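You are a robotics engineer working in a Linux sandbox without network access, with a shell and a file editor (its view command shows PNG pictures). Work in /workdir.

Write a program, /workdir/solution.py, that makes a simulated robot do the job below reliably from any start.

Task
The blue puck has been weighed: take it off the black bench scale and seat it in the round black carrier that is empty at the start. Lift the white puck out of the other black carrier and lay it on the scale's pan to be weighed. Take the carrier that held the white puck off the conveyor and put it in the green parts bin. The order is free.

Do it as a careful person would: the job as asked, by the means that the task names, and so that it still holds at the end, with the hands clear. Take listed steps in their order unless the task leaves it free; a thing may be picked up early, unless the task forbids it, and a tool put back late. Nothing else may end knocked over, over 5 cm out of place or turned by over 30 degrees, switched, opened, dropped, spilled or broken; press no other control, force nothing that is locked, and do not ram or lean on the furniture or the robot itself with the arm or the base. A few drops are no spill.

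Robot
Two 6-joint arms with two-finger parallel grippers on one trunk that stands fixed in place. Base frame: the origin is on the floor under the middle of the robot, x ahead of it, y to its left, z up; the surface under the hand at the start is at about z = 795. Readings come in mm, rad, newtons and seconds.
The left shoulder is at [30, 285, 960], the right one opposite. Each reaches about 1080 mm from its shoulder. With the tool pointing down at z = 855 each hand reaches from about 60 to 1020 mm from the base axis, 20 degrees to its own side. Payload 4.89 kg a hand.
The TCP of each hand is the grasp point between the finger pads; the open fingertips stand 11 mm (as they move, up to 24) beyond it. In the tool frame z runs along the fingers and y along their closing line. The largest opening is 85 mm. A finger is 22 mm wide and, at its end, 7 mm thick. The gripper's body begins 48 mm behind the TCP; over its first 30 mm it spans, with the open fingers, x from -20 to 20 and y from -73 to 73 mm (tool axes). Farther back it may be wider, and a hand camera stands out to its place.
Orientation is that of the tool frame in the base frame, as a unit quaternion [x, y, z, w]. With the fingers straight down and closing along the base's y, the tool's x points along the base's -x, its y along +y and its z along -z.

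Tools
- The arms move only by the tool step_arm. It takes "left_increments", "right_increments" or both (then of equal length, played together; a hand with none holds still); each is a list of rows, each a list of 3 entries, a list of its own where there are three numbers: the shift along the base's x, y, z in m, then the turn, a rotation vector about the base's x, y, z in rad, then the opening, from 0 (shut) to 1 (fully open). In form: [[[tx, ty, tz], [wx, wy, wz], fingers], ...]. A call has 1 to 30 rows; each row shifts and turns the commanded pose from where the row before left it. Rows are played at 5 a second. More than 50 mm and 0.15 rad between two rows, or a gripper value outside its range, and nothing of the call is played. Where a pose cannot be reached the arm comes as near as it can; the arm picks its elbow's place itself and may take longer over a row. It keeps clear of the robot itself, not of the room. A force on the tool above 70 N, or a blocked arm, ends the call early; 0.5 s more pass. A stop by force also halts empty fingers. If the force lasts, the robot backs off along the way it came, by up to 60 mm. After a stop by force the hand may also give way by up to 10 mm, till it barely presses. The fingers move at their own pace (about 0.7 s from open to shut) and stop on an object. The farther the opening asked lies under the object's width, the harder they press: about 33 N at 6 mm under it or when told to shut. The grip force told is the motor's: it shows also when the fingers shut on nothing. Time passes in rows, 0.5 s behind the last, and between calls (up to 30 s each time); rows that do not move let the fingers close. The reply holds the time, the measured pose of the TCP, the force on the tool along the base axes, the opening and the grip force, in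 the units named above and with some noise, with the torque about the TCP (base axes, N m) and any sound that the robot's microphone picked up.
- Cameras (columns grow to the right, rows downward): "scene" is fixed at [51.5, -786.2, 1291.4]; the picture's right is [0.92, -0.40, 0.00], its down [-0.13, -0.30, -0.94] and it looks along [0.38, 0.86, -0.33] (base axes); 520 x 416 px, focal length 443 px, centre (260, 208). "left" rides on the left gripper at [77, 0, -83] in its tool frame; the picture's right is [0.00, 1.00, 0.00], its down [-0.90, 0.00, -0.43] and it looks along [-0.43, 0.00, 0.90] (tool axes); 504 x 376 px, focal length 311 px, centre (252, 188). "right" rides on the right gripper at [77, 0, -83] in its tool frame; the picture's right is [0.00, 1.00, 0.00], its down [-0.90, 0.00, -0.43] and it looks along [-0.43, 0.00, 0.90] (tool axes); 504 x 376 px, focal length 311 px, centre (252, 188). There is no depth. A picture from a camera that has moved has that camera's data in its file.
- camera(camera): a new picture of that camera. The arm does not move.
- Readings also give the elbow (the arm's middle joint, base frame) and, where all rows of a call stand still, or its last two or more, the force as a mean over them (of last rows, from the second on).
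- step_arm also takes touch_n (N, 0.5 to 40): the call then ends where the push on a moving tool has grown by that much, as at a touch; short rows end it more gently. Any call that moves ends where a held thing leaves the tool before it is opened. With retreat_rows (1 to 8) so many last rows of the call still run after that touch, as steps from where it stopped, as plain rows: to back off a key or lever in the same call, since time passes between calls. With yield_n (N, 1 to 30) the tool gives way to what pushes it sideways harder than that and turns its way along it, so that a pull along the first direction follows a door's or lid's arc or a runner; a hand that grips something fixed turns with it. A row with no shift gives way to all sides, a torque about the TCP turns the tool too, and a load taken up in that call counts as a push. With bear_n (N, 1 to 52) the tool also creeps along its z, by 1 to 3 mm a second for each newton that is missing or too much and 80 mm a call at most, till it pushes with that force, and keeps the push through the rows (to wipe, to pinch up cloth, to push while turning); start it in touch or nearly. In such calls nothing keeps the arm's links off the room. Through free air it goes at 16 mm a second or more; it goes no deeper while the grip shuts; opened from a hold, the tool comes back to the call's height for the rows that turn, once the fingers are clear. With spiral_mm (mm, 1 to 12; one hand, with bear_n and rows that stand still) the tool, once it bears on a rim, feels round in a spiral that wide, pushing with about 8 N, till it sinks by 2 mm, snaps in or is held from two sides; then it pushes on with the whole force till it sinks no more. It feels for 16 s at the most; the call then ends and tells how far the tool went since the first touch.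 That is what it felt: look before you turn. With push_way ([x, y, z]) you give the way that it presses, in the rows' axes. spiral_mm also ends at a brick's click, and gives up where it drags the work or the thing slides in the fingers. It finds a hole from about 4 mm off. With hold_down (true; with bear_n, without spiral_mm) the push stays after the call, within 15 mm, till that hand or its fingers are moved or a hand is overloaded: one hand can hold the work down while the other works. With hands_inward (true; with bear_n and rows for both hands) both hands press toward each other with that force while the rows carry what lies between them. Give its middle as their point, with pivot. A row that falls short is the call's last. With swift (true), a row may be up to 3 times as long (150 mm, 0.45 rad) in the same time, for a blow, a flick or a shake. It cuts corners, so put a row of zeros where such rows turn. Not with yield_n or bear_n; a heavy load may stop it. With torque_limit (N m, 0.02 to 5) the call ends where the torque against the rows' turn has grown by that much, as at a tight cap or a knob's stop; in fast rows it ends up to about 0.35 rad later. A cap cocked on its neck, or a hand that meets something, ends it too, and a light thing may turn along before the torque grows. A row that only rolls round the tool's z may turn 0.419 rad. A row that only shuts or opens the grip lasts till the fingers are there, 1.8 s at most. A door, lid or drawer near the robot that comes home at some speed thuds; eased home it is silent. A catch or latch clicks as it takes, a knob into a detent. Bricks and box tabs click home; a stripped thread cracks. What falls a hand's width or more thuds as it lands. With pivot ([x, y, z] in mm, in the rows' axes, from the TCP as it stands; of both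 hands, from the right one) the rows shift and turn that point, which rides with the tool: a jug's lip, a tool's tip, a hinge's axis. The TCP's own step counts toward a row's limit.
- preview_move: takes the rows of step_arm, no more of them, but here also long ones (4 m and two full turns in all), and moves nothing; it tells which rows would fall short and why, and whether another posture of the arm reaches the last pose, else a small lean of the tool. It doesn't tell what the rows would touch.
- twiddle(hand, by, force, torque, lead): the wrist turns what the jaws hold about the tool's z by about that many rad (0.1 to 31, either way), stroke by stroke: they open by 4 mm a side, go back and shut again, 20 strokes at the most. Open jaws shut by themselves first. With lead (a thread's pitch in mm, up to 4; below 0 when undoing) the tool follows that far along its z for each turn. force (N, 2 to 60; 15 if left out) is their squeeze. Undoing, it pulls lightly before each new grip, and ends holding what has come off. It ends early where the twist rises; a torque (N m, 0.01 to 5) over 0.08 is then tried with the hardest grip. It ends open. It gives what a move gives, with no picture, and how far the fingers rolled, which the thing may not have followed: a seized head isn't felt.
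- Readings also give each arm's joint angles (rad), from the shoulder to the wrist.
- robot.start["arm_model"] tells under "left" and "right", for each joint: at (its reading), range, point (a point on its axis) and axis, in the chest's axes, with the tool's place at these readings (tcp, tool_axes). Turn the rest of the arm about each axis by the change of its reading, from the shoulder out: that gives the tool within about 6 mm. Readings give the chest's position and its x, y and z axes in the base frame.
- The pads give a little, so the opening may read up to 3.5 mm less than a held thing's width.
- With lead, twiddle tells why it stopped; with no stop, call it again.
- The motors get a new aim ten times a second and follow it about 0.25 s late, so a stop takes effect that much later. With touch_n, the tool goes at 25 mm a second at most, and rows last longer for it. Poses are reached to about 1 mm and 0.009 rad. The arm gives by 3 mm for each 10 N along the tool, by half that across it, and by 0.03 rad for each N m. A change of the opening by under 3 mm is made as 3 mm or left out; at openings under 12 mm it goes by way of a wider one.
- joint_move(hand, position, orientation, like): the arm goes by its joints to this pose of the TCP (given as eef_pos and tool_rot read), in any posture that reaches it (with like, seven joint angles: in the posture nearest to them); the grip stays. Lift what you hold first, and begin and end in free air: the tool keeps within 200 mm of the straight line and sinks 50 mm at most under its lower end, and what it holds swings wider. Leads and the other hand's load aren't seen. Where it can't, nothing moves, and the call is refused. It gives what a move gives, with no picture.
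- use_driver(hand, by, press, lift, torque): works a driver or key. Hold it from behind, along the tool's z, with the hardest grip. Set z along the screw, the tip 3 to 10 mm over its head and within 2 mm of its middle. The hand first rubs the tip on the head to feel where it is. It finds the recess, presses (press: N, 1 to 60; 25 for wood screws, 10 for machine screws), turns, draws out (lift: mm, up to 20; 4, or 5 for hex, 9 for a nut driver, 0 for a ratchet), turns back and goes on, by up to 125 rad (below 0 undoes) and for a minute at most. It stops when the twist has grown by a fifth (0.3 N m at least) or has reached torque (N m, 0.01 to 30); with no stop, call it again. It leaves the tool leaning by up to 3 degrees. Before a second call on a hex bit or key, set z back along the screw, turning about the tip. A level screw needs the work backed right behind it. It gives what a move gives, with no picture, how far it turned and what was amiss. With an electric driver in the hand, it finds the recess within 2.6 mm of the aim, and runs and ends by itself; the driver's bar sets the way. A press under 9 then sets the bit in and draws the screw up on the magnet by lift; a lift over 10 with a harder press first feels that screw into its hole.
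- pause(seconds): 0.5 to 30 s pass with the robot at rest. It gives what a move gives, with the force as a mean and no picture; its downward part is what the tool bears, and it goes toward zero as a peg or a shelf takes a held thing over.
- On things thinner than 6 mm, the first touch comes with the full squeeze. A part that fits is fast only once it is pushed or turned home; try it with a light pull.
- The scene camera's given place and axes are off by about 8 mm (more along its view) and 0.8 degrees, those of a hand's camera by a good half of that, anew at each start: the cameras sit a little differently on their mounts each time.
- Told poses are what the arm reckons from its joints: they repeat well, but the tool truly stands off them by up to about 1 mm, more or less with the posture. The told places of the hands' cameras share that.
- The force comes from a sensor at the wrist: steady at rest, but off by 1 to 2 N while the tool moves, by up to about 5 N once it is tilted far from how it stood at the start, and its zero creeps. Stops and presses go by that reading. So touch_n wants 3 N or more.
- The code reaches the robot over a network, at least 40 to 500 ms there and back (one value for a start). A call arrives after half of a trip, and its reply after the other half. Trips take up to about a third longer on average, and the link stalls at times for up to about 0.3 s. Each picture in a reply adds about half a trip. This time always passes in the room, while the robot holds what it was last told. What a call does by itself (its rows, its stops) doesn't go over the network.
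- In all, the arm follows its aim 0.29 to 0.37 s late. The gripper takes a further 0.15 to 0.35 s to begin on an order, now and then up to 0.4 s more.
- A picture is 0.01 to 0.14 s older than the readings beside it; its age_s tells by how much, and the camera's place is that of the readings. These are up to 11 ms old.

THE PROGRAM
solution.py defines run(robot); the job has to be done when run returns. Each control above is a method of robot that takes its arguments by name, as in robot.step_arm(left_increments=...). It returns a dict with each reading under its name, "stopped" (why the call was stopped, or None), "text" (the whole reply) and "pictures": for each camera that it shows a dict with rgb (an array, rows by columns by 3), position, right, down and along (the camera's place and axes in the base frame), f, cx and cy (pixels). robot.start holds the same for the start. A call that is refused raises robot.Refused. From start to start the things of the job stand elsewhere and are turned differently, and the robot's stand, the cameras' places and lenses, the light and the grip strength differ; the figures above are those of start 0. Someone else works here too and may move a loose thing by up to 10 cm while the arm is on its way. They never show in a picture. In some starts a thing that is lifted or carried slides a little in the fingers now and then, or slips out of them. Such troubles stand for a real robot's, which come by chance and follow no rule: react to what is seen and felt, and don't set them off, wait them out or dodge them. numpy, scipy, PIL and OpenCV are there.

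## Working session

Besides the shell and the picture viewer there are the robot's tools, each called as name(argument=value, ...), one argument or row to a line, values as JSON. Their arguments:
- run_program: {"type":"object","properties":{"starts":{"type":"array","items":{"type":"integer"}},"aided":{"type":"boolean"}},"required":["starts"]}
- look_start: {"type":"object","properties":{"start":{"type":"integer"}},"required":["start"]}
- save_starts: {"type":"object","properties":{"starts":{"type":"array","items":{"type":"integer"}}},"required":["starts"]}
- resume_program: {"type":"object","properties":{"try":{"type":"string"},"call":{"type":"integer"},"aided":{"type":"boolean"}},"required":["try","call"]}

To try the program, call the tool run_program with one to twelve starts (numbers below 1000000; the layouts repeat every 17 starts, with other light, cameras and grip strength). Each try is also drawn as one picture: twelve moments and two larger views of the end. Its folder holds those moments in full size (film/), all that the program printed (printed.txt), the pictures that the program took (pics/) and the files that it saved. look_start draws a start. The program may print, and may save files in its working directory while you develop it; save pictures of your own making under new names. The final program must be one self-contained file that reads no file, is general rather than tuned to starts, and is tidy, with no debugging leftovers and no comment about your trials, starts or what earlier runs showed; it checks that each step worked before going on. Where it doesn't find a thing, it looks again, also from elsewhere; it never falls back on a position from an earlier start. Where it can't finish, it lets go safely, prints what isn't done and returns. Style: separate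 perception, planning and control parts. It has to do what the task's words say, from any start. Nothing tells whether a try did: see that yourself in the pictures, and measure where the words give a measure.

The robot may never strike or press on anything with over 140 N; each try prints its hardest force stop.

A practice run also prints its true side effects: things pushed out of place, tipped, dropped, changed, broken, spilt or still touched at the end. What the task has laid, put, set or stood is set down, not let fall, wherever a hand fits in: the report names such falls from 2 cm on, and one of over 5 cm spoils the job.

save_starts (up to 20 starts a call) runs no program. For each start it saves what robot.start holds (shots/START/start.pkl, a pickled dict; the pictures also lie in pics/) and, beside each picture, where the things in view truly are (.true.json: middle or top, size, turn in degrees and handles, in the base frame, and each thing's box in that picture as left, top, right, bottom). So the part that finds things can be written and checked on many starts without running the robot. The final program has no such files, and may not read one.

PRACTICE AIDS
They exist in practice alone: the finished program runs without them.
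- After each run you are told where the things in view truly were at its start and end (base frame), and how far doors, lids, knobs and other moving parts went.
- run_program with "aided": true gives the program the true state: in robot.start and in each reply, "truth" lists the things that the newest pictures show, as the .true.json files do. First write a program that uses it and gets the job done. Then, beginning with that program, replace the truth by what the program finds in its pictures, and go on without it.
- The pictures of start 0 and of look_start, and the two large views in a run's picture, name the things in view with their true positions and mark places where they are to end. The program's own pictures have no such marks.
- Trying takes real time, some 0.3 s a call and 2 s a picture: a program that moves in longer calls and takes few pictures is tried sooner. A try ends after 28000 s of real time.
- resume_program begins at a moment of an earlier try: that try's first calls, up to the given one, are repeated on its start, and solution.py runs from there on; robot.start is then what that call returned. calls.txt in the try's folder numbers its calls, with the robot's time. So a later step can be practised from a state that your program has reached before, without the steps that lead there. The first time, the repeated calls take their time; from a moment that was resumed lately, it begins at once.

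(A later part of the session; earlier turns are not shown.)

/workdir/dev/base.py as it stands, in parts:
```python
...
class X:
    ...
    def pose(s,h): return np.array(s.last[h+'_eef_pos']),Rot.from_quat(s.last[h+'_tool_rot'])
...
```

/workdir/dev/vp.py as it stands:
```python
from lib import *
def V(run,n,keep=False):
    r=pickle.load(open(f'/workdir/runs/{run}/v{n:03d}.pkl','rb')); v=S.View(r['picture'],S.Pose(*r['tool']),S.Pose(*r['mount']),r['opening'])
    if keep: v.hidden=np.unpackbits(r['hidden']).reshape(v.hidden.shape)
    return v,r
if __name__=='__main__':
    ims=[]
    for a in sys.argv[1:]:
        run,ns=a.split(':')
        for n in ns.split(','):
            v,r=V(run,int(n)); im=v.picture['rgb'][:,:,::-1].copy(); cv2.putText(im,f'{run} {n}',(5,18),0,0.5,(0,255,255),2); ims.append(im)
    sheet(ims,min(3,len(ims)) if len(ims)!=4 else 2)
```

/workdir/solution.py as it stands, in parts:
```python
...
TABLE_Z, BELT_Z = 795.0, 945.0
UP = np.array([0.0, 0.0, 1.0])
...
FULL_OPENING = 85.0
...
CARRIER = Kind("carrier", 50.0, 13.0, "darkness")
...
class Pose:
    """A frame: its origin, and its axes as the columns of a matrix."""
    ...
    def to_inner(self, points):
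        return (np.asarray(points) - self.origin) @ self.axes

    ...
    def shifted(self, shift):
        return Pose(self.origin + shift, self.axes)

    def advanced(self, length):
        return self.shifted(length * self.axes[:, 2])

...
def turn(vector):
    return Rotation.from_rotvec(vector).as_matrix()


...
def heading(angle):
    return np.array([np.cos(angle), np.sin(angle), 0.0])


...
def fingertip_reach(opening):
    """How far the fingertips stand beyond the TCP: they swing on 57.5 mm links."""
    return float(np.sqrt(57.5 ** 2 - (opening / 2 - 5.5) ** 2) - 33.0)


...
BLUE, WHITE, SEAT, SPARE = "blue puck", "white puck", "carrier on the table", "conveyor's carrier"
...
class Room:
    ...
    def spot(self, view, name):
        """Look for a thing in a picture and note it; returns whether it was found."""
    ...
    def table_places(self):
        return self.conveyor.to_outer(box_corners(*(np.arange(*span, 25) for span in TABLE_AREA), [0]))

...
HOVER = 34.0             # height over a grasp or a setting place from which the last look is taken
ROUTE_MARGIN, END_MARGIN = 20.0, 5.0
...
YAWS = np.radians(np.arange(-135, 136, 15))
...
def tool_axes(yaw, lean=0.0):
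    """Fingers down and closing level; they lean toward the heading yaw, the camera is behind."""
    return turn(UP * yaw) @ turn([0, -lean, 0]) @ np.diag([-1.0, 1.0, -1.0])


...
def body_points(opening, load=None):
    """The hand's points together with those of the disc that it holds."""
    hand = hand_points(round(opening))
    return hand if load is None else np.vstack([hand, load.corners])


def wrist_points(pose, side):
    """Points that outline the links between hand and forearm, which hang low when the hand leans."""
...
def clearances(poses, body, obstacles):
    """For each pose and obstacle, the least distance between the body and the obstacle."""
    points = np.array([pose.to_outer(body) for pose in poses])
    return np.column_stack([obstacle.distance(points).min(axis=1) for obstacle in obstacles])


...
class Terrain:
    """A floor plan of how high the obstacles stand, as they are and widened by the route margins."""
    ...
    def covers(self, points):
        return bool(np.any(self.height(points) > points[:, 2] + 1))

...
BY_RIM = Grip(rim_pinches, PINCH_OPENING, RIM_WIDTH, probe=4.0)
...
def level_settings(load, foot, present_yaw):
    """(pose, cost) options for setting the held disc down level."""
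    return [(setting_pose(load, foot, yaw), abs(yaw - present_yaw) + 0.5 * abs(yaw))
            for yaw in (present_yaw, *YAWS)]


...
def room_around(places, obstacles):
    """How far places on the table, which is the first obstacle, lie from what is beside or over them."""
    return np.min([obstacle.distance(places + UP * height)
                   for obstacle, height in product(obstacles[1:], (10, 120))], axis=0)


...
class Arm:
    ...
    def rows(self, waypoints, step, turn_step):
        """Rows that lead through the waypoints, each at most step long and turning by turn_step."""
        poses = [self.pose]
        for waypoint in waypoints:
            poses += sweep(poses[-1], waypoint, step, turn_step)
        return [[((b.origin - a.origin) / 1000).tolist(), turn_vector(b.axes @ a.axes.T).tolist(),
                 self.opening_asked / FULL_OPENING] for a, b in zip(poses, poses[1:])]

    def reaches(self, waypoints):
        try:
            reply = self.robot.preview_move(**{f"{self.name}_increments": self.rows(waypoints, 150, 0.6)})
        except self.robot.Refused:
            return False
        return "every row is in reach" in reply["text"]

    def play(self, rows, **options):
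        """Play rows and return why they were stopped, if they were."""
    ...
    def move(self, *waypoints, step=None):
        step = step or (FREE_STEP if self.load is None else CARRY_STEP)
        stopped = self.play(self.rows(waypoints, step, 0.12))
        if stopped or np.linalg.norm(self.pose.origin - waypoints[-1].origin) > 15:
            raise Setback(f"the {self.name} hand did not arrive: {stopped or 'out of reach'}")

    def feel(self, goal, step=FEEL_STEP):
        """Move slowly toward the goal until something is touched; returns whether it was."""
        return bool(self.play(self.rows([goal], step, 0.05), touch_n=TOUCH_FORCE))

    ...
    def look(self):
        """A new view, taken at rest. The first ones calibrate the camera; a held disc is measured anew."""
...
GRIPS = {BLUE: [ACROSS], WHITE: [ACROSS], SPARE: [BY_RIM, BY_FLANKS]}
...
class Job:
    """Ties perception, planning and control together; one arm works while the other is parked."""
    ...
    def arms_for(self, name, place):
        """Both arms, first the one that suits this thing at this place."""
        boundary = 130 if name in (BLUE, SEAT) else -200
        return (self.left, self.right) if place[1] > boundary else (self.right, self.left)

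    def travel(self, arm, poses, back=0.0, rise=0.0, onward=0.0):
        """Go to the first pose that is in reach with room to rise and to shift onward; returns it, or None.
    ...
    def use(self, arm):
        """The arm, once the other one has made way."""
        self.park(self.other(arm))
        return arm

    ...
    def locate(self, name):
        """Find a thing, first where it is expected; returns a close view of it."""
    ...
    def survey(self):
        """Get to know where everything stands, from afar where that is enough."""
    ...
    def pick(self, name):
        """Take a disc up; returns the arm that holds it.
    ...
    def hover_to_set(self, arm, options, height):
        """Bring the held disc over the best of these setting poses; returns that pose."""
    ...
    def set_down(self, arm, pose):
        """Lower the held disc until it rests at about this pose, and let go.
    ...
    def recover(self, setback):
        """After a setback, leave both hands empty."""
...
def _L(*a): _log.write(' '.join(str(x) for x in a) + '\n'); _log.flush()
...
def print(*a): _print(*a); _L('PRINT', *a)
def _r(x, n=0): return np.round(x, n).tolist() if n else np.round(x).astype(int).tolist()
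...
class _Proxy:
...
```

```bash
cd /workdir; cat src/4_control.py src/5_job.py
```

```text
# ======================================================================================
# Control
# ======================================================================================

FREE_STEP, CARRY_STEP, DRAG_STEP, FEEL_STEP = 45.0, 30.0, 7.0, 3.0      # mm a row
TOUCH_FORCE, DRAG_FORCE = 4.0, 8.0                                      # N


class Setback(Exception):
    """Something did not go as planned; the step may be tried again."""


class Blocked(Setback):
    """The fingers met something before they got down to the grasp."""


class Slipped(Setback):
    """The held thing has left the fingers."""


class Arm:
    """One arm, with its gripper and camera. load is the held disc, in the tool frame."""

    def __init__(self, robot, name):
        self.robot, self.name = robot, name
        self.side = 1 if name == "left" else -1
        self.load, self.load_name, self.load_width, self.grip = None, None, 0.0, None
        self.opening_asked = FULL_OPENING
        self.take_readings(robot.start)
        picture = robot.start["pictures"][name]
        self.mount = self.told_mount = self.pose.inverse() @ camera_pose(picture)
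        self.calibration_views = [View(picture, self.pose, self.told_mount, self.opening)]

    def take_readings(self, reply):
        """Note pose and opening, and check that the load is still held; returns why the call stopped."""
        self.pose = Pose(np.array(reply[f"{self.name}_eef_pos"], float),
                         Rotation.from_quat(reply[f"{self.name}_tool_rot"]).as_matrix())
        self.opening = float(reply[f"{self.name}_opening"])
        stopped = reply["stopped"] or ""
        if self.load is not None and ("left the tool" in stopped or self.opening < self.load_width - 5):
            raise Slipped(f"the {self.load_name} slipped out of the fingers")
        return stopped

    def body(self):
        return body_points(self.opening, self.load)

    def outline(self, pose):
        """Points of the hand, its load and the wrist in the base frame, were the tool at this pose."""
        return np.vstack([pose.to_outer(self.body()), wrist_points(pose, self.side)])

    def rows(self, waypoints, step, turn_step):
        """Rows that lead through the waypoints, each at most step long and turning by turn_step."""
        poses = [self.pose]
        for waypoint in waypoints:
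            poses += sweep(poses[-1], waypoint, step, turn_step)
        return [[((b.origin - a.origin) / 1000).tolist(), turn_vector(b.axes @ a.axes.T).tolist(),
                 self.opening_asked / FULL_OPENING] for a, b in zip(poses, poses[1:])]

    def reaches(self, waypoints):
        try:
            reply = self.robot.preview_move(**{f"{self.name}_increments": self.rows(waypoints, 150, 0.6)})
        except self.robot.Refused:
            return False
        return "every row is in reach" in reply["text"]

    def play(self, rows, **options):
        """Play rows and return why they were stopped, if they were."""
        for first in range(0, len(rows), 30):
            try:
                reply = self.robot.step_arm(**{f"{self.name}_increments": rows[first:first + 30]}, **options)
            except self.robot.Refused as refusal:
                raise Setback(f"a move was refused: {refusal}") from refusal
            stopped = self.take_readings(reply)
            if stopped:
                break
        return stopped

    def move(self, *waypoints, step=None):
        step = step or (FREE_STEP if self.load is None else CARRY_STEP)
        stopped = self.play(self.rows(waypoints, step, 0.12))
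        if stopped or np.linalg.norm(self.pose.origin - waypoints[-1].origin) > 15:
            raise Setback(f"the {self.name} hand did not arrive: {stopped or 'out of reach'}")

    def feel(self, goal, step=FEEL_STEP):
        """Move slowly toward the goal until something is touched; returns whether it was."""
        return bool(self.play(self.rows([goal], step, 0.05), touch_n=TOUCH_FORCE))

    def set_opening(self, opening):
        self.opening_asked = min(opening, FULL_OPENING)
        self.play(self.rows([self.pose], FREE_STEP, 0.12))

    def take(self, name, disc, grip, grasp):
        """Come down to the grasp, shut the fingers, and check that they hold what they should."""
        self.move(grasp.advanced(-HOVER))
        self.feel(grasp.advanced(grip.probe))
        if grasp.to_inner(self.pose.origin)[2] < -2.5:
            raise Blocked(f"the fingers met something on their way down to the {name}")
        if grip.probe:
            self.move(self.pose.shifted(0.5 * UP - grip.advance * self.pose.axes[:, 0]), step=FEEL_STEP)
        self.set_opening(0.0)
        if abs(self.opening - grip.width) > 4.5:
            raise Setback(f"the fingers missed the {name}")
        held = disc.carried_by(self.pose.inverse())
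        self.load, self.load_name = replace(held, normal=-np.sign(held.normal[2]) * held.normal), name
        self.load_width, self.grip = self.opening, grip

    def drag(self, touch, shift):
        """Rest the fingertips on what lies at this pose, slide it by shift, and lift off."""
        if not self.feel(touch.advanced(9)):
            raise Setback("the fingertips found nothing to rest on")
        rows = self.rows([self.pose.shifted(shift)], DRAG_STEP, 0.05)
        self.play(rows, bear_n=DRAG_FORCE, push_way=(-UP).tolist())
        self.move(self.pose.advanced(-HOVER))

    def let_go(self, opening):
        """Open the fingers; returns the disc that they held, in the base frame."""
        disc, self.load = self.load.carried_by(self.pose), None
        self.set_opening(opening)
        return disc

    def look(self):
        """A new view, taken at rest. The first ones calibrate the camera; a held disc is measured anew."""
        self.take_readings(self.robot.pause(seconds=0.5))
        picture = self.robot.camera(camera=self.name)["pictures"][self.name]
        if len(self.calibration_views) < 3 and self.opening > FULL_OPENING - 1:
            views = self.calibration_views
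            views.append(View(picture, self.pose, self.told_mount, self.opening))
            self.mount = calibrate_mount(views[-1], np.mean([view.brightness for view in views], axis=0))
        view = View(picture, self.pose, self.mount, self.opening)
        if self.load is not None:
            held = fit_held(view, self.load.carried_by(self.pose))
            if held is not None:
                self.load = held.carried_by(self.pose.inverse())
            view.hide_disc(self.load.carried_by(self.pose))
        return view


# ======================================================================================
# The job
# ======================================================================================

ROUNDS, ATTEMPTS, APPROACHES, DRAGS = 3, 8, 5, 3
SEAT_NUDGES = [np.zeros(3)] * 3 + [2.2 * heading(angle) for angle in np.radians([0, 120, 240, 60, 180, 300])]
FAR_LOOK, BELT_LOOK = 480.0, 380.0
CLOSE_LOOK = {BLUE: 170.0, WHITE: 290.0, SEAT: 250.0, SPARE: 290.0, SCALE: 380.0, BIN: 430.0}
GRIPS = {BLUE: [ACROSS], WHITE: [ACROSS], SPARE: [BY_RIM, BY_FLANKS]}
BENCH_PLACES = [np.array([x, y, TABLE_Z]) for x, y in
                [(420, -220), (400, 270), (620, 50), (280, -350), (620, -400), (620, 400), (280, 50),
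                 (300, 480), (450, -620)]]
BELT_PLACES = [np.array([x, y, BELT_Z]) for x, y in [(830, 160), (830, -120), (830, 420)]]


class Impasse(Setback):
    """A setback after which the same step would fail in the same way."""


class Job:
    """Ties perception, planning and control together; one arm works while the other is parked."""

    def __init__(self, robot):
        self.robot = robot
        self.left, self.right = Arm(robot, "left"), Arm(robot, "right")
        self.room = Room()
        self.parked = set()
        self.grips = dict(GRIPS)
        self.picks = 0

    # ---- Getting about ----------------------------------------------------------------

    def other(self, arm):
        return self.right if arm is self.left else self.left

    def arms_for(self, name, place):
        """Both arms, first the one that suits this thing at this place."""
        boundary = 130 if name in (BLUE, SEAT) else -200
        return (self.left, self.right) if place[1] > boundary else (self.right, self.left)

    def travel(self, arm, poses, back=0.0, rise=0.0, onward=0.0):
        """Go to the first pose that is in reach with room to rise and to shift onward; returns it, or None.

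        The hand stops short of it: by back along the fingers, and by rise above.
        """
        depth = self.room.depth_under_conveyor(arm.pose.to_outer(arm.body()))
        if depth > 0:
            arm.move(arm.pose.shifted(-depth * heading(0)), step=15)
        without = [] if arm.load is None else [arm.load_name]
        terrain = Terrain(self.room.obstacles(without))

        def wrist_is_clear(pose):
            way = [pose, *sweep(pose, pose.shifted(onward), 20)]
            return not any(terrain.covers(wrist_points(step, arm.side)) for step in way)

        for pose in islice(filter(wrist_is_clear, poses), 16):
            goal = pose.advanced(-back).shifted(rise * UP)
            if terrain.covers(arm.outline(goal)):
                continue
            if arm.load is None:
                routes = [plan_route(arm.pose, goal, arm.outline, terrain)]
            else:
                loose_things = self.room.loose_things(without)
                routes = plan_carries(arm.pose, goal, arm.outline, arm.load, terrain, loose_things)
            for route in routes:
                if arm.reaches([*route, pose, pose.shifted((HOVER + 10) * UP)]):
                    self.parked.discard(arm)
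                    arm.move(*route)
                    return pose
        return None

    def use(self, arm):
        """The arm, once the other one has made way."""
        self.park(self.other(arm))
        return arm

    def park(self, arm):
        """Take the arm to its own side, with its camera on the scale."""
        if arm not in self.parked and SCALE in self.room.things:
            if self.travel(arm, side_poses(self.room.place_of(SCALE), arm.side, arm.mount)) is None:
                raise Impasse(f"the {arm.name} hand cannot make way")
            self.parked.add(arm)

    # ---- Looking ----------------------------------------------------------------------

    def look_at(self, name, target, distance):
        """A view of the place where a thing may be, or None if no hand gets there."""
        slanting = self.room.depth_under_conveyor(target[None]) > -20
        for arm in self.arms_for(name, target):
            poses = rank_poses(look_poses(target, distance, arm.mount, slanting), body_points(FULL_OPENING),
                               self.room.obstacles())
            if self.travel(self.use(arm), poses) is not None:
                if arm.opening_asked < FULL_OPENING:
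                    arm.set_opening(FULL_OPENING)
                return arm.look()
        return None

    def locate(self, name):
        """Find a thing, first where it is expected; returns a close view of it."""
        room, close = self.room, CLOSE_LOOK[name]
        places = BENCH_PLACES + (BELT_PLACES if name in (WHITE, SPARE) else [])
        looks = []
        if name in room.things:
            expected = room.place_of(name)
            places = sorted(places, key=lambda place: np.linalg.norm(place - expected))
            looks = [(expected, close), (expected, FAR_LOOK)]
        elif name == WHITE:
            places = BELT_PLACES
        looks += [(place, FAR_LOOK if place[2] < BELT_Z else BELT_LOOK) for place in places]
        for target, distance in looks:
            for _ in range(3):
                view = self.look_at(name, target, distance)
                if view is None or not room.spot(view, name):
                    break
                if distance == close and flat_distance(room.place_of(name), target) < 45:
                    return view
                target, distance = room.place_of(name), close
        raise Impasse(f"the {name} is nowhere to be seen")

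    def watch_scale(self, arm):
        """Let a parked arm find the scale, from elsewhere if need be; returns whether it did."""
        others = iter(side_poses(self.room.place_of(SCALE), arm.side, arm.mount)[1:])
        while not self.room.spot(arm.look(), SCALE):
            if self.travel(arm, others) is None:
                return False
        return True

    def survey(self):
        """Get to know where everything stands, from afar where that is enough."""
        for place, names in zip(BENCH_PLACES, [(BLUE, SEAT, SCALE), (BIN,)]):
            view = self.look_at(names[0], place, FAR_LOOK)
            for name in names if view else ():
                self.room.spot(view, name)
        for name in (SCALE, BIN, WHITE, SEAT):
            if name == BIN or name not in self.room.things:
                self.locate(name)

    # ---- Picking up and setting down --------------------------------------------------

    def hover_over(self, name, poses, opening, onward=0.0):
        """Bring a hand with this opening over one of the poses at a disc; returns arm and pose, or None."""
        disc = self.room.things[name]
        for arm in self.arms_for(name, disc.centre) if poses else ():
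            if arm.opening_asked != opening:
                arm.set_opening(opening)
            pose = self.travel(self.use(arm), poses, back=HOVER, onward=onward)
            if pose is not None:
                return arm, pose
        return None

    def draw_out(self, name):
        """Slide a disc that lies hemmed in on the table into the open; returns whether that was tried."""
        disc, obstacles = self.room.things[name], self.room.obstacles(without=[name])
        shift = way_out(disc, self.room.table_places(), obstacles)
        if shift is None:
            return False
        poses = [pose for pose in rank_poses(top_touches(disc, shift), body_points(0), obstacles)
                 if clearances(sweep(pose, pose.shifted(shift), 20), body_points(0), obstacles).min() > -1]
        hovering = self.hover_over(name, poses, 0.0, onward=shift - disc.kind.height * UP)
        if hovering is None:
            return False
        arm, touch = hovering
        arm.drag(touch, shift)
        self.room.things[name] = replace(disc, centre=disc.centre + shift)
        self.locate(name)
        return True

    def hover_to_pick(self, name):
        """Bring a hand over the disc, making room first if need be; returns the arm, grasp and grip."""
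        for grip in self.grips[name]:
            for drags in range(DRAGS + 1):
                options = [(pose, cost + self.room.overhang(pose.origin) / 10)
                           for pose, cost in grip.grasps(self.room.things[name])]
                grasps = rank_poses(options, body_points(grip.opening), self.room.obstacles(without=[name]))
                hovering = self.hover_over(name, grasps, grip.opening)
                if hovering is not None:
                    return *hovering, grip
                if drags == DRAGS or not self.draw_out(name):
                    break
        raise Impasse(f"no hand can get at the {name}")

    def approach(self, name):
        """Hover over a disc, as hover_to_pick does, until two looks agree on its place."""
        confirmed = False
        for _ in range(APPROACHES):
            arm, grasp, grip = self.hover_to_pick(name)
            expected = self.room.things[name]
            if self.room.spot(arm.look(), name) or confirmed:
                if self.room.things[name].is_near(expected):
                    return arm, grasp.shifted(self.room.things[name].centre - expected.centre), grip
            else:
                self.locate(name)
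                confirmed = self.room.things[name].is_near(expected)
        raise Setback(f"the {name} does not stay where it was seen")

    def pick(self, name):
        """Take a disc up; returns the arm that holds it.

        A carrier whose recess turns the fingers away may lie upside down: its flanks are tried next.
        """
        arm, grasp, grip = self.approach(name)
        self.picks += 1
        self.grips[name] = GRIPS[name]
        try:
            arm.take(name, self.room.things[name], grip, grasp)
        except Blocked:
            if grip is BY_RIM and not is_on_conveyor(self.room.things[name]):
                self.grips[name] = [BY_FLANKS, BY_RIM]
            raise
        arm.move(arm.pose.shifted(ROUTE_MARGIN * UP), step=10)
        return arm

    def hover_to_set(self, arm, options, height):
        """Bring the held disc over the best of these setting poses; returns that pose."""
        obstacles = self.room.obstacles(without=[arm.load_name] + [SEAT] * (arm.load_name == BLUE))
        body = np.vstack([arm.body(), body_points(arm.grip.opening)])
        ranked = rank_poses([(pose.shifted(2 * UP), cost) for pose, cost in options], body, obstacles)
        pose = self.travel(arm, [pose.shifted(-2 * UP) for pose in ranked], rise=height)
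        if pose is None:
            raise Setback(f"there is no room to set the {arm.load_name} down")
        return pose

    def set_down(self, arm, pose):
        """Lower the held disc until it rests at about this pose, and let go.

        A carrier, held off its middle, may turn in the fingers before it pushes back.
        """
        yields = arm.load.kind is CARRIER
        touched = arm.feel(pose.shifted((-4 if yields else -9) * UP), step=5)
        if not (touched or yields) or arm.pose.origin[2] > pose.origin[2] + 15:
            raise Setback(f"the {arm.load_name} did not come to rest where it should")
        self.release(arm)

    def release(self, arm):
        """Let go of a disc that rests, and draw the fingers clear of it."""
        name = arm.load_name
        self.room.things[name] = arm.let_go(arm.grip.opening)
        self.room.fallen.discard(name)
        free = arm.pose.shifted(arm.grip.advance / 2 * arm.pose.axes[:, 0])
        arm.move(free, free.shifted(HOVER * UP), step=15)

    def put_aside(self, arm):
        """Set the held disc down on a free part of the table, or else on what is under it."""
        try:
            obstacles = self.room.obstacles(without=[arm.load_name])
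            options = table_settings(arm.load, arm.pose, self.room.table_places(), obstacles)
            self.set_down(arm, self.hover_to_set(arm, options, ROUTE_MARGIN))
        except Slipped:
            raise
        except Setback:
            arm.feel(arm.pose.shifted((TABLE_Z - 9 - arm.load.carried_by(arm.pose).lowest) * UP), step=5)
            self.release(arm)

    def recover(self, setback):
        """After a setback, leave both hands empty."""
        print(f"Setback: {setback}.")
        for arm in (self.left, self.right):
            try:
                if arm.load is not None and not isinstance(setback, Slipped):
                    self.put_aside(arm)
                elif arm.load is not None:
                    self.room.note_fall(arm.load_name, arm.let_go(arm.load_width + 9))
                    self.robot.pause(seconds=1.0)
                elif arm not in self.parked:
                    if arm.opening_asked == 0:
                        arm.set_opening(arm.opening + 14)
                    arm.move(arm.pose.shifted(ROUTE_MARGIN * UP))
            except Slipped as slip:
                self.recover(slip)
            except Setback as trouble:
                print(f"Setback: {trouble}.")

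    # ---- The three steps, each with its check -----------------------------------------

    def blue_is_seated(self):
        self.locate(SEAT)
        view = self.locate(BLUE)
        puck, seat = self.room.things[BLUE], self.room.things[SEAT]
        return (flat_distance(puck.centre, seat.centre) < 20 and is_seated(view, puck, seat)
                and BLUE not in self.room.fallen)

    def seat_blue(self):
        room = self.room
        arm = self.pick(BLUE)
        for nudge in SEAT_NUDGES:
            expected = room.things[SEAT]
            options = level_settings(arm.load, expected.top - RECESS_DEPTH * UP, tool_yaw(arm.pose))
            self.hover_to_set(arm, options, HOVER)
            if not room.spot(arm.look(), SEAT):
                raise Setback(f"the {SEAT} is not where it was")
            if room.things[SEAT].is_near(expected) and self.lower_into_seat(arm, nudge):
                return self.release(arm)
        raise Setback(f"the {BLUE} does not go into the carrier")

    def lower_into_seat(self, arm, nudge):
        """Lower the puck until it touches; returns whether it got down to the floor of the recess."""
        floor = np.array([*self.room.things[SEAT].centre[:2], TABLE_Z + CARRIER.height - RECESS_DEPTH])
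        seated = setting_pose(arm.load, floor + nudge, tool_yaw(arm.pose))
        over_rim = seated.shifted((RECESS_DEPTH + 4) * UP)
        if not arm.feel(over_rim, step=5) and flat_distance(arm.pose.origin, over_rim.origin) > 0.3:
            arm.move(over_rim)
        return arm.feel(seated.shifted(-5 * UP)) and arm.pose.origin[2] < seated.origin[2] + 2.2

    def white_is_on_pan(self):
        self.locate(WHITE)
        if WHITE in self.room.fallen or is_on_conveyor(self.room.things[WHITE]):
            return False
        self.locate(SCALE)
        return self.room.lies_on_pan(self.room.things[WHITE])

    def lay_white(self):
        room = self.room
        if BLUE in room.things and flat_distance(room.things[BLUE].centre, room.pan_middle()) < 100:
            raise Impasse("the pan is not free")
        arm = self.pick(WHITE)
        for _ in range(APPROACHES):
            expected = room.pan_middle()
            options = level_settings(arm.load, expected, tool_yaw(arm.pose))
            pose = self.hover_to_set(arm, options, ROUTE_MARGIN)
            if not self.watch_scale(self.other(arm)):
                raise Setback(f"the {SCALE} is not where it was")
            if flat_distance(room.pan_middle(), expected) < 14:
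                arm.look()
                return self.set_down(arm, setting_pose(arm.load, expected, tool_yaw(pose)))
        raise Setback(f"the {SCALE} does not stay where it was seen")

    def spare_is_in_bin(self):
        try:
            self.locate(SPARE)
        except Impasse:
            if shows_black_in_bin(self.locate(BIN), self.room.things[BIN]):
                return True
            raise
        if is_on_conveyor(self.room.things[SPARE]):
            return False
        self.locate(BIN)
        return self.room.lies_in_bin(self.room.things[SPARE])

    def bin_spare(self):
        room = self.room
        arm = self.pick(SPARE)
        for _ in range(APPROACHES):
            expected, load = room.things[BIN], arm.load
            options = bin_settings(load, expected, tool_yaw(arm.pose))
            pose = self.hover_to_set(arm, options, BIN_HEIGHT + ROUTE_MARGIN)
            if not room.spot(arm.look(), BIN):
                raise Setback(f"the {BIN} is not where it was")
            ends = [[BIN_LENGTH / 2, 0, 0], [-BIN_LENGTH / 2, 0, 0]]
            shift = abs(room.things[BIN].to_outer(ends) - expected.to_outer(ends)).max()
            if shift < 6 and arm.load.is_near(load):
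                return self.set_down(arm, pose)
        raise Setback(f"the {BIN} does not stay where it was seen")

    # ---- The whole --------------------------------------------------------------------

    def see_through(self, check, act):
        """Act until the check holds; returns whether it does."""
        for attempt in range(ATTEMPTS + 1):
            try:
                if check():
                    return True
                if attempt < ATTEMPTS:
                    act()
            except Setback as setback:
                self.recover(setback)
                if isinstance(setback, Impasse):
                    break
        return False

    def work(self):
        """Do the steps, then go over them again until a round needs no work. Returns what is undone."""
        steps = {"seating the blue puck in the carrier": (self.blue_is_seated, self.seat_blue),
                 "laying the white puck on the scale's pan": (self.white_is_on_pan, self.lay_white),
                 "putting the conveyor's carrier in the bin": (self.spare_is_in_bin, self.bin_spare)}
        undone = list(steps)
        try:
            self.survey()
            for _ in range(ROUNDS):
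                picks = self.picks
                undone = [title for title, step in steps.items() if not self.see_through(*step)]
                if self.picks == picks:
                    break
            for arm in (self.left, self.right):
                self.park(arm)
        except Setback as setback:
            self.recover(setback)
        return undone


def run(robot):
    undone = Job(robot).work()
    print("Not done: " + "; ".join(undone) + "." if undone else "All three steps are done.")
```

```bash
cd /workdir; cat dev/res.sh build.sh; ls dev; ls runs | tail -60 | tr '\n' ' '; cat dev/exp_drop.py; tail -5 runs/032_start4/calls.txt; cat runs/032_start4/printed.txt | tail
```

```text
#!/bin/sh
# res.sh Wx Wy < body : dev build whose run resumes with a known conveyor anchor; body uses job, room
cd /workdir; ./build.sh dev >/dev/null
printf '\n\ndef run(robot):\n  try:\n    job = Job(_Proxy(robot).resumed()); room = job.room; room.conveyor = on_table(%s, %s, 0)\n' $1 $2 >> solution.py
sed 's/^/    /' >> solution.py
printf '  except Exception: print(_tb.format_exc()[-900:])\n' >> solution.py
python3 -m py_compile solution.py
#!/bin/sh
# build.sh [dev]: concatenates src into solution.py
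cd /workdir && cat src/[0-8]*.py > solution.py && if [ "$1" = dev ]; then cat dev/wrap.py >> solution.py; fi && python3 -m py_compile solution.py && wc -l solution.py
aided1.py
base.py
brief.py
bs.py
c.py
cal.py
calmounts.pkl
collect.py
det.py
drops.py
ed.py
exp_drop.py
exp_stand.py
f.py
fing.py
fing2.py
geom.py
held.py
ims.pkl
ims.py
lg.py
lib.py
m_a1.png
m_a2.png
m_b1.png
m_b2.png
m_c1.png
m_c2.png
mont.py
mounts.pkl
moves.py
mp.py
ov.py
overview.py
reg.py
res.sh
sc.py
sc2.py
show.py
slips.py
sol_keep.py
src_v1
src_v2
src_v3
src_v4
src_v5
src_v6
src_v7
stand.pkl
sum.py
t1.py
t10.py
t11.py
t12.py
t13.py
t14.py
t2.py
t3.py
t4.py
t5.py
t6.py
t7.py
t8.py
t9.py
top.py
tri.py
truemount.py
unused.py
vp.py
wrap.py
z.png
z.py
028_start54 028_start55 028_start56 028_start57 028_start58 028_start59 029_start49 030_start37 030_start38 030_start4 030_start42 030_start49 030_start50 031_start60 031_start61 031_start62 031_start63 031_start64 031_start65 031_start66 031_start67 031_start68 031_start69 031_start70 031_start71 032_start0 032_start1 032_start2 032_start3 032_start4 032_start5 032_start6 032_start7 033_start5 034_start1 034_start14 034_start16 034_start2 034_start3 034_start5 035_start5 036_start1 036_start5 037_start5 038_start5 039_start5 040_start2 041_start70 042_start100 042_start101 042_start102 042_start103 042_start104 042_start105 042_start106 042_start107 042_start108 042_start109 042_start110 042_start111 

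def run(robot):
  try:
    import random
    P = _Proxy(robot); job = Job(P); room = job.room
    job.survey()
    rnd = random.Random(int(abs(robot.start['left_eef_pos'][0])*1000) + int(robot.start['pictures']['left']['rgb'].sum()))
    W = room.conveyor.origin
    for name in (WHITE, SPARE):
      for i in range(5):
        try:
            job.locate(name)
            arm = job.pick(name)
            if i:
                foot = W + UP*(BELT_Z - TABLE_Z + (8 if name == WHITE else 0)) + [-10, 0, 0]
                job.hover_to_set(arm, level_settings(arm.load, foot, tool_yaw(arm.pose)), ROUTE_MARGIN)
            goal = room.pan_middle() if name == WHITE else room.things[BIN].origin
            c = arm.load.carried_by(arm.pose).centre
            way = unit((goal - c) * [1, 1, 0]); R = arm.load.kind.radius
            xdrop = W[0] - 105 - rnd.uniform(-10, R)
            dist = (xdrop - c[0]) / way[0]
            n = max(1, int(round((dist - 55) / 30)))
            rows = [[(way * (dist - 55) / n / 1000).tolist(), [0, 0, 0], 0.0]] * n
            rows += [[(way * 0.03).tolist(), [0, 0, 0], 1.0 if name == WHITE else 0.35]] * 4
            arm.opening_asked = FULL_OPENING if name == WHITE else 30
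            held = arm.load; arm.load = None
            arm.play(rows)
            room.note_fall(name, held.carried_by(arm.pose))
            P.pause(seconds=4)
            _L('DROP', name, round(xdrop - W[0]))
            job.locate(name)
            d = room.things[name]
            _L('FOUND', name, _r(d.centre - W), round(np.degrees(d.tilt)), [t for t in P.truth if t['name'] == ('puck' if name == WHITE else 'puck carrier') and np.linalg.norm(np.array(t['centre']) - d.centre) < 20])
        except Impasse as e:
            _L('IMPASSE', name, e); job.recover(e); break
        except Missed as e:
            _L('MISSED', name, e); job.recover(e); break
        except Setback as e:
            job.recover(e)
  except Exception: print(_tb.format_exc()[-900:])
def print(*a): _L('PRINT', *a)
150 209.7 s step_arm
151 209.9 s camera
152 211.1 s step_arm
153 214.3 s step_arm
154 215.4 s step_arm
```

```bash
cd /workdir
cat dev/logger.py 2>/dev/null | head -80; ls runs/032_start4 | head -30
```

```text
calls.txt
film
film.png
log.txt
pics
printed.txt
solution.py
v000.pkl
v001.pkl
v002.pkl
v003.pkl
v004.pkl
v005.pkl
v006.pkl
v007.pkl
v008.pkl
v009.pkl
v010.pkl
v011.pkl
v012.pkl
v013.pkl
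v014.pkl
v015.pkl
v016.pkl
v017.pkl
v018.pkl
v019.pkl
v020.pkl
v021.pkl
v022.pkl
```

```bash
cd /workdir; cat dev/wrap.py; grep -E "DROP|FOUND|IMPASSE|MISSED|PRINT" runs/032_start4/log.txt | cut -c1-330; tail -22 runs/032_start4/log.txt | cut -c1-200; sed -n 136,150p runs/042_start109/calls.txt
```

```text
# ---- development wrapper ----
import pickle as _pk, time as _tm, traceback as _tb, sys as _sys
_log = open('log.txt', 'w')
def _L(*a): _log.write(' '.join(str(x) for x in a) + '\n'); _log.flush()
_print = print
def print(*a): _print(*a); _L('PRINT', *a)
def _r(x, n=0): return np.round(x, n).tolist() if n else np.round(x).astype(int).tolist()
def _d(t):
    if t is None: return None
    if isinstance(t, Disc): return f'{_r(t.centre,1)} tilt {np.degrees(t.tilt):.0f} sup {t.support:.2f}'
    return f'{_r(t.origin,1)} yaw {np.degrees(t.yaw):.1f}'
class _Proxy:
    def __init__(s, r): s._r = r; s.start = r.start; s.Refused = r.Refused; s.n = 0; s.calls = 0; s.truth = []; s.t = 0
    def resumed(s):
        s.start = dict(s._r.pause(seconds=0.5)); s.start['pictures'] = {h: s._r.camera(camera=h)['pictures'][h] for h in ('left', 'right')}; return s
    def __getattr__(s, name):
        f = getattr(s._r, name)
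        def g(**k):
            s.calls += 1
            try: rep = f(**k)
            except Exception as e: _L(s.calls, name, 'EXC', e); raise
            s.t = rep.get('time', s.t)
            h = 'left' if 'left_increments' in k else 'right'
            if name == 'camera':
                s.truth = rep.get('truth', [])
            elif name == 'preview_move':
                if 'every row is in reach' not in rep['text']: _L(s.calls, 'preview', h, rep['text'][:150].replace('\n', ' '))
            elif name == 'step_arm':
                for h in ('left', 'right'):
                    if h + '_increments' not in k: continue
                    R = Rotation.from_quat(rep[h + '_tool_rot']).as_matrix()
                    _L(s.calls, f't{s.t}', h, len(k[h + '_increments']), {a: b for a, b in k.items() if 'incr' not in a} or '', rep[h + '_eef_pos'], 'yaw', _r(np.degrees(tool_yaw(Pose(0, R)))), 'tip', _r(np.degrees(np.arccos(min(1, -R[2, 2])))), 'F', rep[h + '_wrist_force'], 'o', rep[h + '_opening'], (rep['stopped'] or '')[:80])
            elif k.get('seconds') != 0.5: _L(s.calls, name, k, (rep.get('stopped') or '')[:80])
            return rep
        return g
_look = Arm.look
def _look2(s):
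    v = _look(s); P = s.robot
    _pk.dump(dict(picture=v.picture, tool=(v.tool.origin, v.tool.axes), mount=(s.mount.origin, s.mount.axes), opening=v.opening, truth=P.truth, hand=s.name, hidden=np.packbits(v.hidden)), open(f'v{P.n:03d}.pkl', 'wb'))
    _L(P.calls, 'PIC', P.n, s.name, _r(s.pose.origin, 1), ('held ' + _d(s.load)) if s.load is not None else '', '|', ' '.join(f"{t['name'].replace('puck carrier','K').replace('parts bin','bin').replace('bench scale','S')}{_r(t.get('centre', t.get('top')))}{t.get('tilt') or ''}" for t in P.truth if t['name'] in ('puck', 'puck carrier', 'carrier', 'parts bin', 'bench scale')))
    P.n += 1
    return v
Arm.look = _look2
_spot = Room.spot
def _spot2(s, v, name):
    t = _tm.process_time(); ok = _spot(s, v, name); _L('   spot', name, _d(s.things[name]) if ok else None, f'{_tm.process_time()-t:.1f}s'); return ok
Room.spot = _spot2
_run = run
def run(robot):
    try: _run(_Proxy(robot))
    except Exception: print(_tb.format_exc()[-900:])
DROP white puck -123
FOUND white puck [-221, -54, 9] 0 [{'name': 'puck', 'centre': [626.0, 160.0, 804.0], 'size': [76.0, 76.0, 19.0], 'yaw': -131.0, 'tilt': 180, 'foot_top_z': [795.0, 814.0]}]
PRINT Setback: there is no room to set the white puck down.
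PRINT Setback: there is no room to set the white puck down.
PRINT Setback: there is no room to set the white puck down.
PRINT Setback: there is no room to set the white puck down.
DROP conveyor's carrier -153
FOUND conveyor's carrier [-263, 110, 6] 0 [{'name': 'puck carrier', 'centre': [584.0, 324.0, 801.0], 'size': [100.0, 100.0, 13.0], 'yaw': -130.0, 'tilt': 180, 'foot_top_z': [795.0, 808.0]}]
MISSED conveyor's carrier the fingers met something on their way down to the conveyor's carrier
PRINT Setback: the fingers met something on their way down to the conveyor's carrier.
   spot conveyor's carrier None 1.5s
137 t191.0 left 2  [568.4, 404.6, 1179.6] yaw 0 tip 0 F [-0.2, -0.7, -0.7] o 85.1 
138 PIC 26 left [568.4, 404.6, 1179.3]  | puck[538, -35, 822] carrier[428, -229, 803] puck[615, 240, 804]180 K[584, 324, 801]180 bin[465, 367, 857] K[428, -229, 801]
   spot conveyor's carrier None 1.4s
140 t195.1 left 6  [347.8, 273.6, 1179.1] yaw 0 tip 0 F [0.9, -0.4, -0.3] o 85.1 
141 PIC 27 left [347.8, 274.2, 1178.7]  | puck[538, -35, 822] carrier[428, -229, 803] puck[615, 240, 804]180 K[584, 324, 801]180 bin[465, 367, 857] K[428, -229, 801]
   spot conveyor's carrier None 1.5s
143 t199.8 left 7  [568.4, 53.6, 1179.6] yaw 0 tip 0 F [0.7, -0.5, -0.7] o 85.1 
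144 PIC 28 left [568.7, 54.5, 1180.0]  | puck[538, -35, 822] carrier[428, -229, 803] puck[615, 240, 804]180 K[584, 324, 801]180 S[520, -35, 804] K[428, -229, 801]
   spot conveyor's carrier [581.2, 326.7, 799.1] tilt 0 sup 0.86 0.1s
146 t203.0 left 8  [576.8, 330.2, 1006.9] yaw 0 tip 0 F [-0.1, -0.5, -0.5] o 85.1 
147 PIC 29 left [576.8, 330.1, 1007.0]  | puck[538, -35, 822] carrier[428, -229, 803] puck[615, 240, 804]180 K[584, 324, 801]180 bin[465, 367, 857] S[520, -35, 804] K[428, -229, 801]
   spot conveyor's carrier [582.1, 324.8, 800.6] tilt 0 sup 0.74 0.1s
148 t205.9 left 1  [577.0, 330.2, 1006.8] yaw 0 tip 0 F [0.3, -0.6, -0.4] o 24.8 
150 t209.7 left 13  [624.9, 313.8, 859.7] yaw 75 tip 0 F [-0.3, -0.6, -0.3] o 24.8 
151 PIC 30 left [624.4, 314.0, 859.6]  | puck[538, -35, 822] carrier[428, -229, 803] puck[615, 240, 804]180 K[584, 324, 801]180 bin[465, 367, 857] S[520, -35, 804] K[428, -229, 801]
   spot conveyor's carrier [583.1, 324.2, 801.4] tilt 0 sup 0.91 0.0s
152 t211.1 left 1  [626.2, 312.7, 860.6] yaw 75 tip 0 F [0.4, -0.5, -0.5] o 24.8 
153 t214.3 left 13 {'touch_n': 4.0} [626.1, 312.6, 831.7] yaw 75 tip 0 F [0.2, -0.7, 0.4] o 24.8 stopped in row 12 (left hand): the force on the tool changed by as much as was a
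MISSED conveyor's carrier the fingers met something on their way down to the conveyor's carrier
PRINT Setback: the fingers met something on their way down to the conveyor's carrier.
154 t215.4 left 1  [625.9, 312.4, 852.1] yaw 75 tip 0 F [0.2, -0.3, -1.4] o 24.8 
136 183.1 s step_arm
137 184.7 s step_arm
138 186.0 s step_arm
139 189.6 s preview_move
140 195.9 s step_arm
141 197.5 s step_arm
142 199.3 s pause
143 199.6 s preview_move
144 201.0 s step_arm
145 203.1 s step_arm
146 204.3 s pause
147 204.5 s camera
148 205.8 s preview_move
149 207.7 s step_arm
150 208.9 s pause
```

```bash
cd /workdir/dev; python3 vp.py 032_start4:27,29; ls ../runs/042_start109/*.pkl | wc -l; grep -n "PIC" ../runs/042_start109/log.txt | sed -n 18,40p | cut -c1-100
```

```text
110
78:98 PIC 17 left [767.2, 202.5, 1003.6]  | 
81:102 PIC 18 left [759.6, 200.0, 1003.6]  | 
88:110 PIC 19 right [524.8, -331.9, 1209.6]  | 
90:112 PIC 20 left [543.5, -35.2, 856.5] held [-0.6, 0.0, 14.1] tilt 16 sup 0.98 | 
95:119 PIC 21 left [541.9, -40.1, 1027.4]  | 
98:123 PIC 22 left [498.3, -35.6, 1094.5]  | 
102:128 PIC 23 left [806.7, 209.2, 1149.4]  | 
106:133 PIC 24 left [809.0, 235.3, 1011.3]  | 
119:147 PIC 25 left [418.0, 360.5, 1003.6]  | 
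122:151 PIC 26 left [634.3, 368.5, 999.5]  | 
125:155 PIC 27 left [365.5, 376.5, 1186.1]  | 
129:160 PIC 28 left [592.9, 393.6, 859.9]  | 
137:168 PIC 29 left [632.9, 369.1, 1003.4]  | 
140:172 PIC 30 left [363.6, 376.0, 1185.5]  | 
143:176 PIC 31 left [587.3, 372.2, 841.0]  | 
154:187 PIC 32 left [632.8, 368.6, 1003.1]  | 
157:191 PIC 33 left [363.7, 375.9, 1185.2]  | 
161:196 PIC 34 left [620.8, 359.9, 860.8]  | 
169:204 PIC 35 left [661.1, 369.4, 1003.4]  | 
172:208 PIC 36 left [363.6, 376.3, 1185.7]  | 
175:212 PIC 37 left [617.1, 372.2, 840.6]  | 
186:223 PIC 38 left [662.2, 369.2, 1003.1]  | 
189:227 PIC 39 left [365.1, 376.2, 1185.1]  | 
```

View /workdir/dev/z.png

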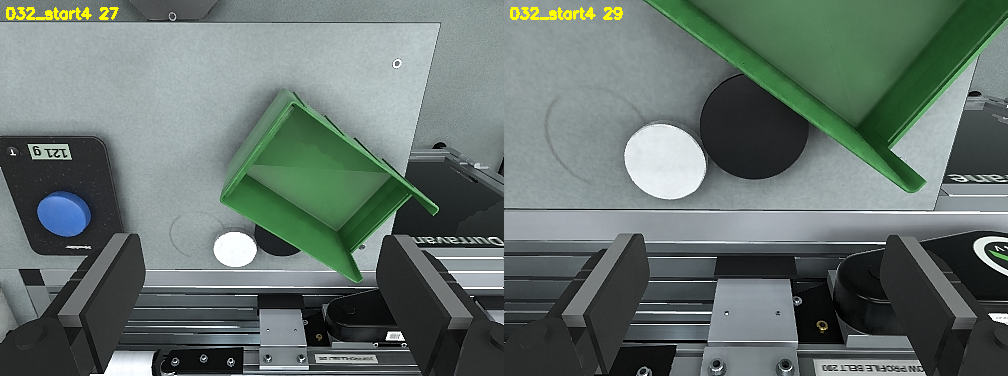

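```bash
cd /workdir; cat > dev/exp_flip.py <<'EOF'

def flip_poses(carrier, yaw, side, o=80.0, b=4.0, a1=65, a2=108, gap=2.0):
    way = heading(yaw + side * np.pi / 2)
    foot = np.array([*carrier.centre[:2], TABLE_Z]) + CARRIER.radius * way
    across = np.cross(UP, way)
    slant = np.arcsin((CARRIER.height - b) / o)
    axes = turn(-slant * across) @ tool_axes(yaw)
    tip = foot - 2 * CARRIER.radius * way + b * UP
    def hand(tip, axes, o):
        return Pose(tip + side * axes[:, 1] * o / 2 - axes[:, 2] * fingertip_reach(o), axes)
    start = hand(tip - gap * way, axes, FULL_OPENING)
    poses = []
    for a in np.arange(0, a2 + 1, 4):
        pivot = foot
        t = foot + turn(np.radians(min(a, 90)) * across) @ (tip - foot)
        if a > 90:
            p2 = foot + CARRIER.height * way
            t = p2 + turn(np.radians(a - 90) * across) @ (t - p2)
        poses.append(hand(t, turn(np.radians(min(a, a1)) * across) @ axes, o))
    return start, poses

def run(robot):
  try:
    P = _Proxy(robot); job = Job(P); room = job.room
    job.survey()
    job.grips[SEAT] = GRIPS[SEAT] = [BY_RIM]
    job.locate(SEAT)
    arm = job.pick(SEAT)
    obstacles = room.obstacles(without=[SEAT])
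    places = room.table_places(); places = places[(places[:, 0] > 330)]
    rm = room_around(places, obstacles)
    foot = places[np.argmax(rm)]; _L('FOOT', foot, rm.max())
    job.set_down(arm, job.hover_to_set(arm, level_settings(arm.load, foot, 0.0), ROUTE_MARGIN))
    job.locate(SEAT)
    _L('READY', P.calls)
  except Exception: print(_tb.format_exc()[-900:])
EOF
./build.sh dev; cat dev/exp_flip.py >> solution.py
```

```text
1682 solution.py
```

run_program(
  starts=[0],
  aided=true,
)

```text
start 0: the program ran to its end; ended at 54 s after 42 calls; force stops 0; side effects: carrier was pushed out of place; picture: runs/043_start0/film.png
truly, at the start (base frame, mm): puck middle [488.0, -135.0, 822.0], turned -90.0 degrees; carrier top [266.0, -159.0, 803.0], turned 57.0 degrees; puck middle [796.0, 114.0, 963.0], turned -90.0 degrees; bench scale pan top [488.0, -135.0, 813.0], turned -90.0 degrees; puck carrier middle [796.0, 114.0, 952.0], turned -90.0 degrees; good bin top [332.0, 181.0, 799.0], turned -175.0 degrees; start button middle [689.0, -355.0, 874.0], slid to -0.0 (shut 0.0, open 4.0); stop button middle [689.0, -417.0, 874.0], slid to -0.0 (shut 0.0, open 4.0); reset button middle [689.0, -479.0, 874.0], slid to -0.0 (shut 0.0, open 4.0); direction switch middle [790.0, -370.0, 881.0], turned to -30.0 degrees (shut -30.0, open 30.0); jog button middle [689.0, -541.0, 874.0], slid to -0.0 (shut 0.0, open 4.0); camera hold switch middle [790.0, -465.0, 881.0], turned to -30.0 degrees (shut -30.0, open 30.0); parts bin middle [332.0, 181.0, 857.0], turned -175.0 degrees; read button middle [689.0, -603.0, 874.0], slid to -0.0 (shut 0.0, open 4.0); speed dial middle [790.0, -560.0, 881.0], turned to 0.0 degrees (shut -60.0, open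 60.0); bench scale middle [470.0, -135.0, 804.0], turned -90.0 degrees
truly, at the end (base frame, mm): puck middle [488.0, -135.0, 822.0], turned -90.0 degrees; carrier top [292.0, -231.0, 803.0], turned 39.0 degrees; puck middle [796.0, 114.0, 963.0], turned -90.0 degrees; bench scale pan top [488.0, -135.0, 813.0], turned -90.0 degrees; puck carrier middle [796.0, 114.0, 952.0], turned -90.0 degrees; puck carrier middle [292.0, -231.0, 801.0], turned 39.0 degrees; bench scale middle [470.0, -135.0, 804.0], turned -90.0 degrees; parts bin middle [332.0, 181.0, 857.0], turned -175.0 degrees; start button middle [689.0, -355.0, 874.0], slid to -0.0 (shut 0.0, open 4.0)
truly, parts that move: start button slides from 0 (shut) to 4 (open) mm: -0 at the start, -0 to -0 on the way, -0 at the end; stop button slides from 0 (shut) to 4 (open) mm: -0 at the start, -0 to -0 on the way, -0 at the end; reset button slides from 0 (shut) to 4 (open) mm: -0 at the start, -0 to -0 on the way, -0 at the end; direction switch turns from -30 (shut) to 30 (open) degrees: -30 at the start, -30 to -30 on the way, -30 at the end; jog button slides from 0 (shut) to 4 (open) mm: -0 at the start, -0 to -0 on the way, -0 at the end; camera hold switch turns from -30 (shut) to 30 (open) degrees: -30 at the start, -30 to -30 on the way, -30 at the end; read button slides from 0 (shut) to 4 (open) mm: -0 at the start, -0 to -0 on the way, -0 at the end; speed dial turns from -60 (shut) to 60 (open) degrees: 0 at the start, 0 to 0 on the way, 0 at the end
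Traceback (most recent call last):
  File "solution.py", line 1715, in run
    job.set_down(arm, job.hover_to_set(arm, level_settings(arm.load, foot, 0.0), ROUTE_MARGIN))
                      ~~~~~~~~~~~~~~~~^^^^^^^^^^^^^^^^^^^^^^^^^^^^^^^^^^^^^^^^^^^^^^^^^^^^^^^^
  File "solution.py", line 1455, in hover_to_set
    pose = self.travel(arm, [pose.shifted(-2 * UP) for pose in ranked], rise=height)
  File "solution.py", line 1305, in travel
    arm.move(*route)
    ~~~~~~~~^^^^^^^^
  File "solution.py", line 1180, in move
    stopped = self.play(self.rows(waypoints, step, 0.12))
  File "solution.py", line 1173, in play
    stopped = self.take_readings(reply)
  File "solution.py", line 1141, in take_readings
    raise Slipped(f"the {self.load_name} slipped out of the fingers")
<run_path>.Slipped: the carrier on the table slipped out of the fingers
```

```bash
cd /workdir; cat > dev/exp_flip.py <<'EOF'

def flip_poses(carrier, yaw, side, o=80.0, b=4.0, a1=64, a2=108, gap=2.0):
    way = heading(yaw + side * np.pi / 2)
    foot = np.array([*carrier.centre[:2], TABLE_Z]) + CARRIER.radius * way
    across = np.cross(UP, way)
    slant = np.arcsin((CARRIER.height - b) / o)
    axes = turn(-slant * across) @ tool_axes(yaw)
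    tip = foot - 2 * CARRIER.radius * way + b * UP
    def hand(tip, axes, o):
        return Pose(tip + side * axes[:, 1] * o / 2 - axes[:, 2] * fingertip_reach(o), axes)
    start = hand(tip - gap * way, axes, FULL_OPENING)
    poses = []
    for a in np.arange(0, a2 + 1, 4):
        t = foot + turn(np.radians(min(a, 90)) * across) @ (tip - foot)
        if a > 90:
            p2 = foot + CARRIER.height * way
            t = p2 + turn(np.radians(a - 90) * across) @ (t - p2)
        poses.append(hand(t, turn(np.radians(min(a, a1)) * across) @ axes, o))
    return start, poses, way

def seat_truth(P):
    return [(t['centre'], t.get('tilt')) for t in P.truth if t['name'] == 'puck carrier' and t['centre'][2] < 900]

def run(robot):
  try:
    P = _Proxy(robot); job = Job(P); room = job.room
    job.survey()
    for k in range(4):
      try:
        job.locate(SEAT)
        _L('TRUTH', k, seat_truth(P))
        disc = room.things[SEAT]; obstacles = room.obstacles(without=[SEAT]); terrain = Terrain(obstacles)
        found = None
        for arm in job.arms_for(SPARE, disc.centre):
            cands = []
            for yaw, side in product(YAWS, (1, -1)):
                start, poses, way = flip_poses(disc, yaw, side)
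                gap = clearances([start] + poses[::4], body_points(85), obstacles)[:, 1:].min()
                land = disc.centre * [1, 1, 0] + UP * TABLE_Z + 113 * way
                rl = room_around(land[None], obstacles)[0]
                inner = room.conveyor.to_inner(land)
                if gap > 3 and rl > 55 and inner[0] > -530 and inner[1] < 210 and not any(terrain.covers(wrist_points(p, arm.side)) for p in poses[::4]):
                    cands.append((abs(yaw) - 0.01 * min(rl, 150), yaw, side))
            _L('CANDS', arm.name, len(cands))
            for _, yaw, side in sorted(cands):
                start, poses, way = flip_poses(disc, yaw, side)
                job.use(arm)
                if not arm.reaches([start.advanced(-HOVER), start, *poses[::4]]): continue
                if job.travel(arm, [start], back=HOVER) is not None:
                    found = arm, yaw, side; break
            if found: break
        if not found: _L('NOFLIP'); break
        arm, yaw, side = found
        room.spot(arm.look(), SEAT)
        start, poses, way = flip_poses(room.things[SEAT], yaw, side)
        _L('FLIP', arm.name, round(np.degrees(yaw)), side, _r(start.origin, 1))
        arm.move(start.advanced(-HOVER))
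        arm.feel(start.advanced(8))
        opt = dict(bear_n=12, push_way=[0, 0, -1])
        arm.play(arm.rows([arm.pose] * 4, 7, 0.1), **opt)
        off = arm.pose.origin - start.origin; _L('OFF', _r(off, 1))
        arm.opening_asked = 80
        arm.play(arm.rows([arm.pose] * 4, 7, 0.1), **opt)
        off = (arm.pose.origin - poses[0].origin) * UP; _L('OFF', _r(arm.pose.origin - poses[0].origin, 1))
        for part in (poses[1:5], poses[5:17], poses[17:]):
            arm.play(arm.rows([p.shifted(off) for p in part], 15, 0.1), **opt)
            off = (arm.pose.origin - part[-1].origin) * UP
            _L('OFF', _r(arm.pose.origin - part[-1].origin, 1)); arm.look(); _L('TRUTH', seat_truth(P))
        arm.move(arm.pose.advanced(-60), arm.pose.advanced(-60).shifted(60 * UP), step=15)
        room.things[SEAT] = replace(disc, centre=disc.centre + 113 * way)
      except Setback as e:
        job.recover(e)
    job.locate(SEAT); _L('TRUTH end', seat_truth(P))
  except Exception: print(_tb.format_exc()[-900:])
EOF
./build.sh dev; cat dev/exp_flip.py >> solution.py
```

```text
1682 solution.py
```

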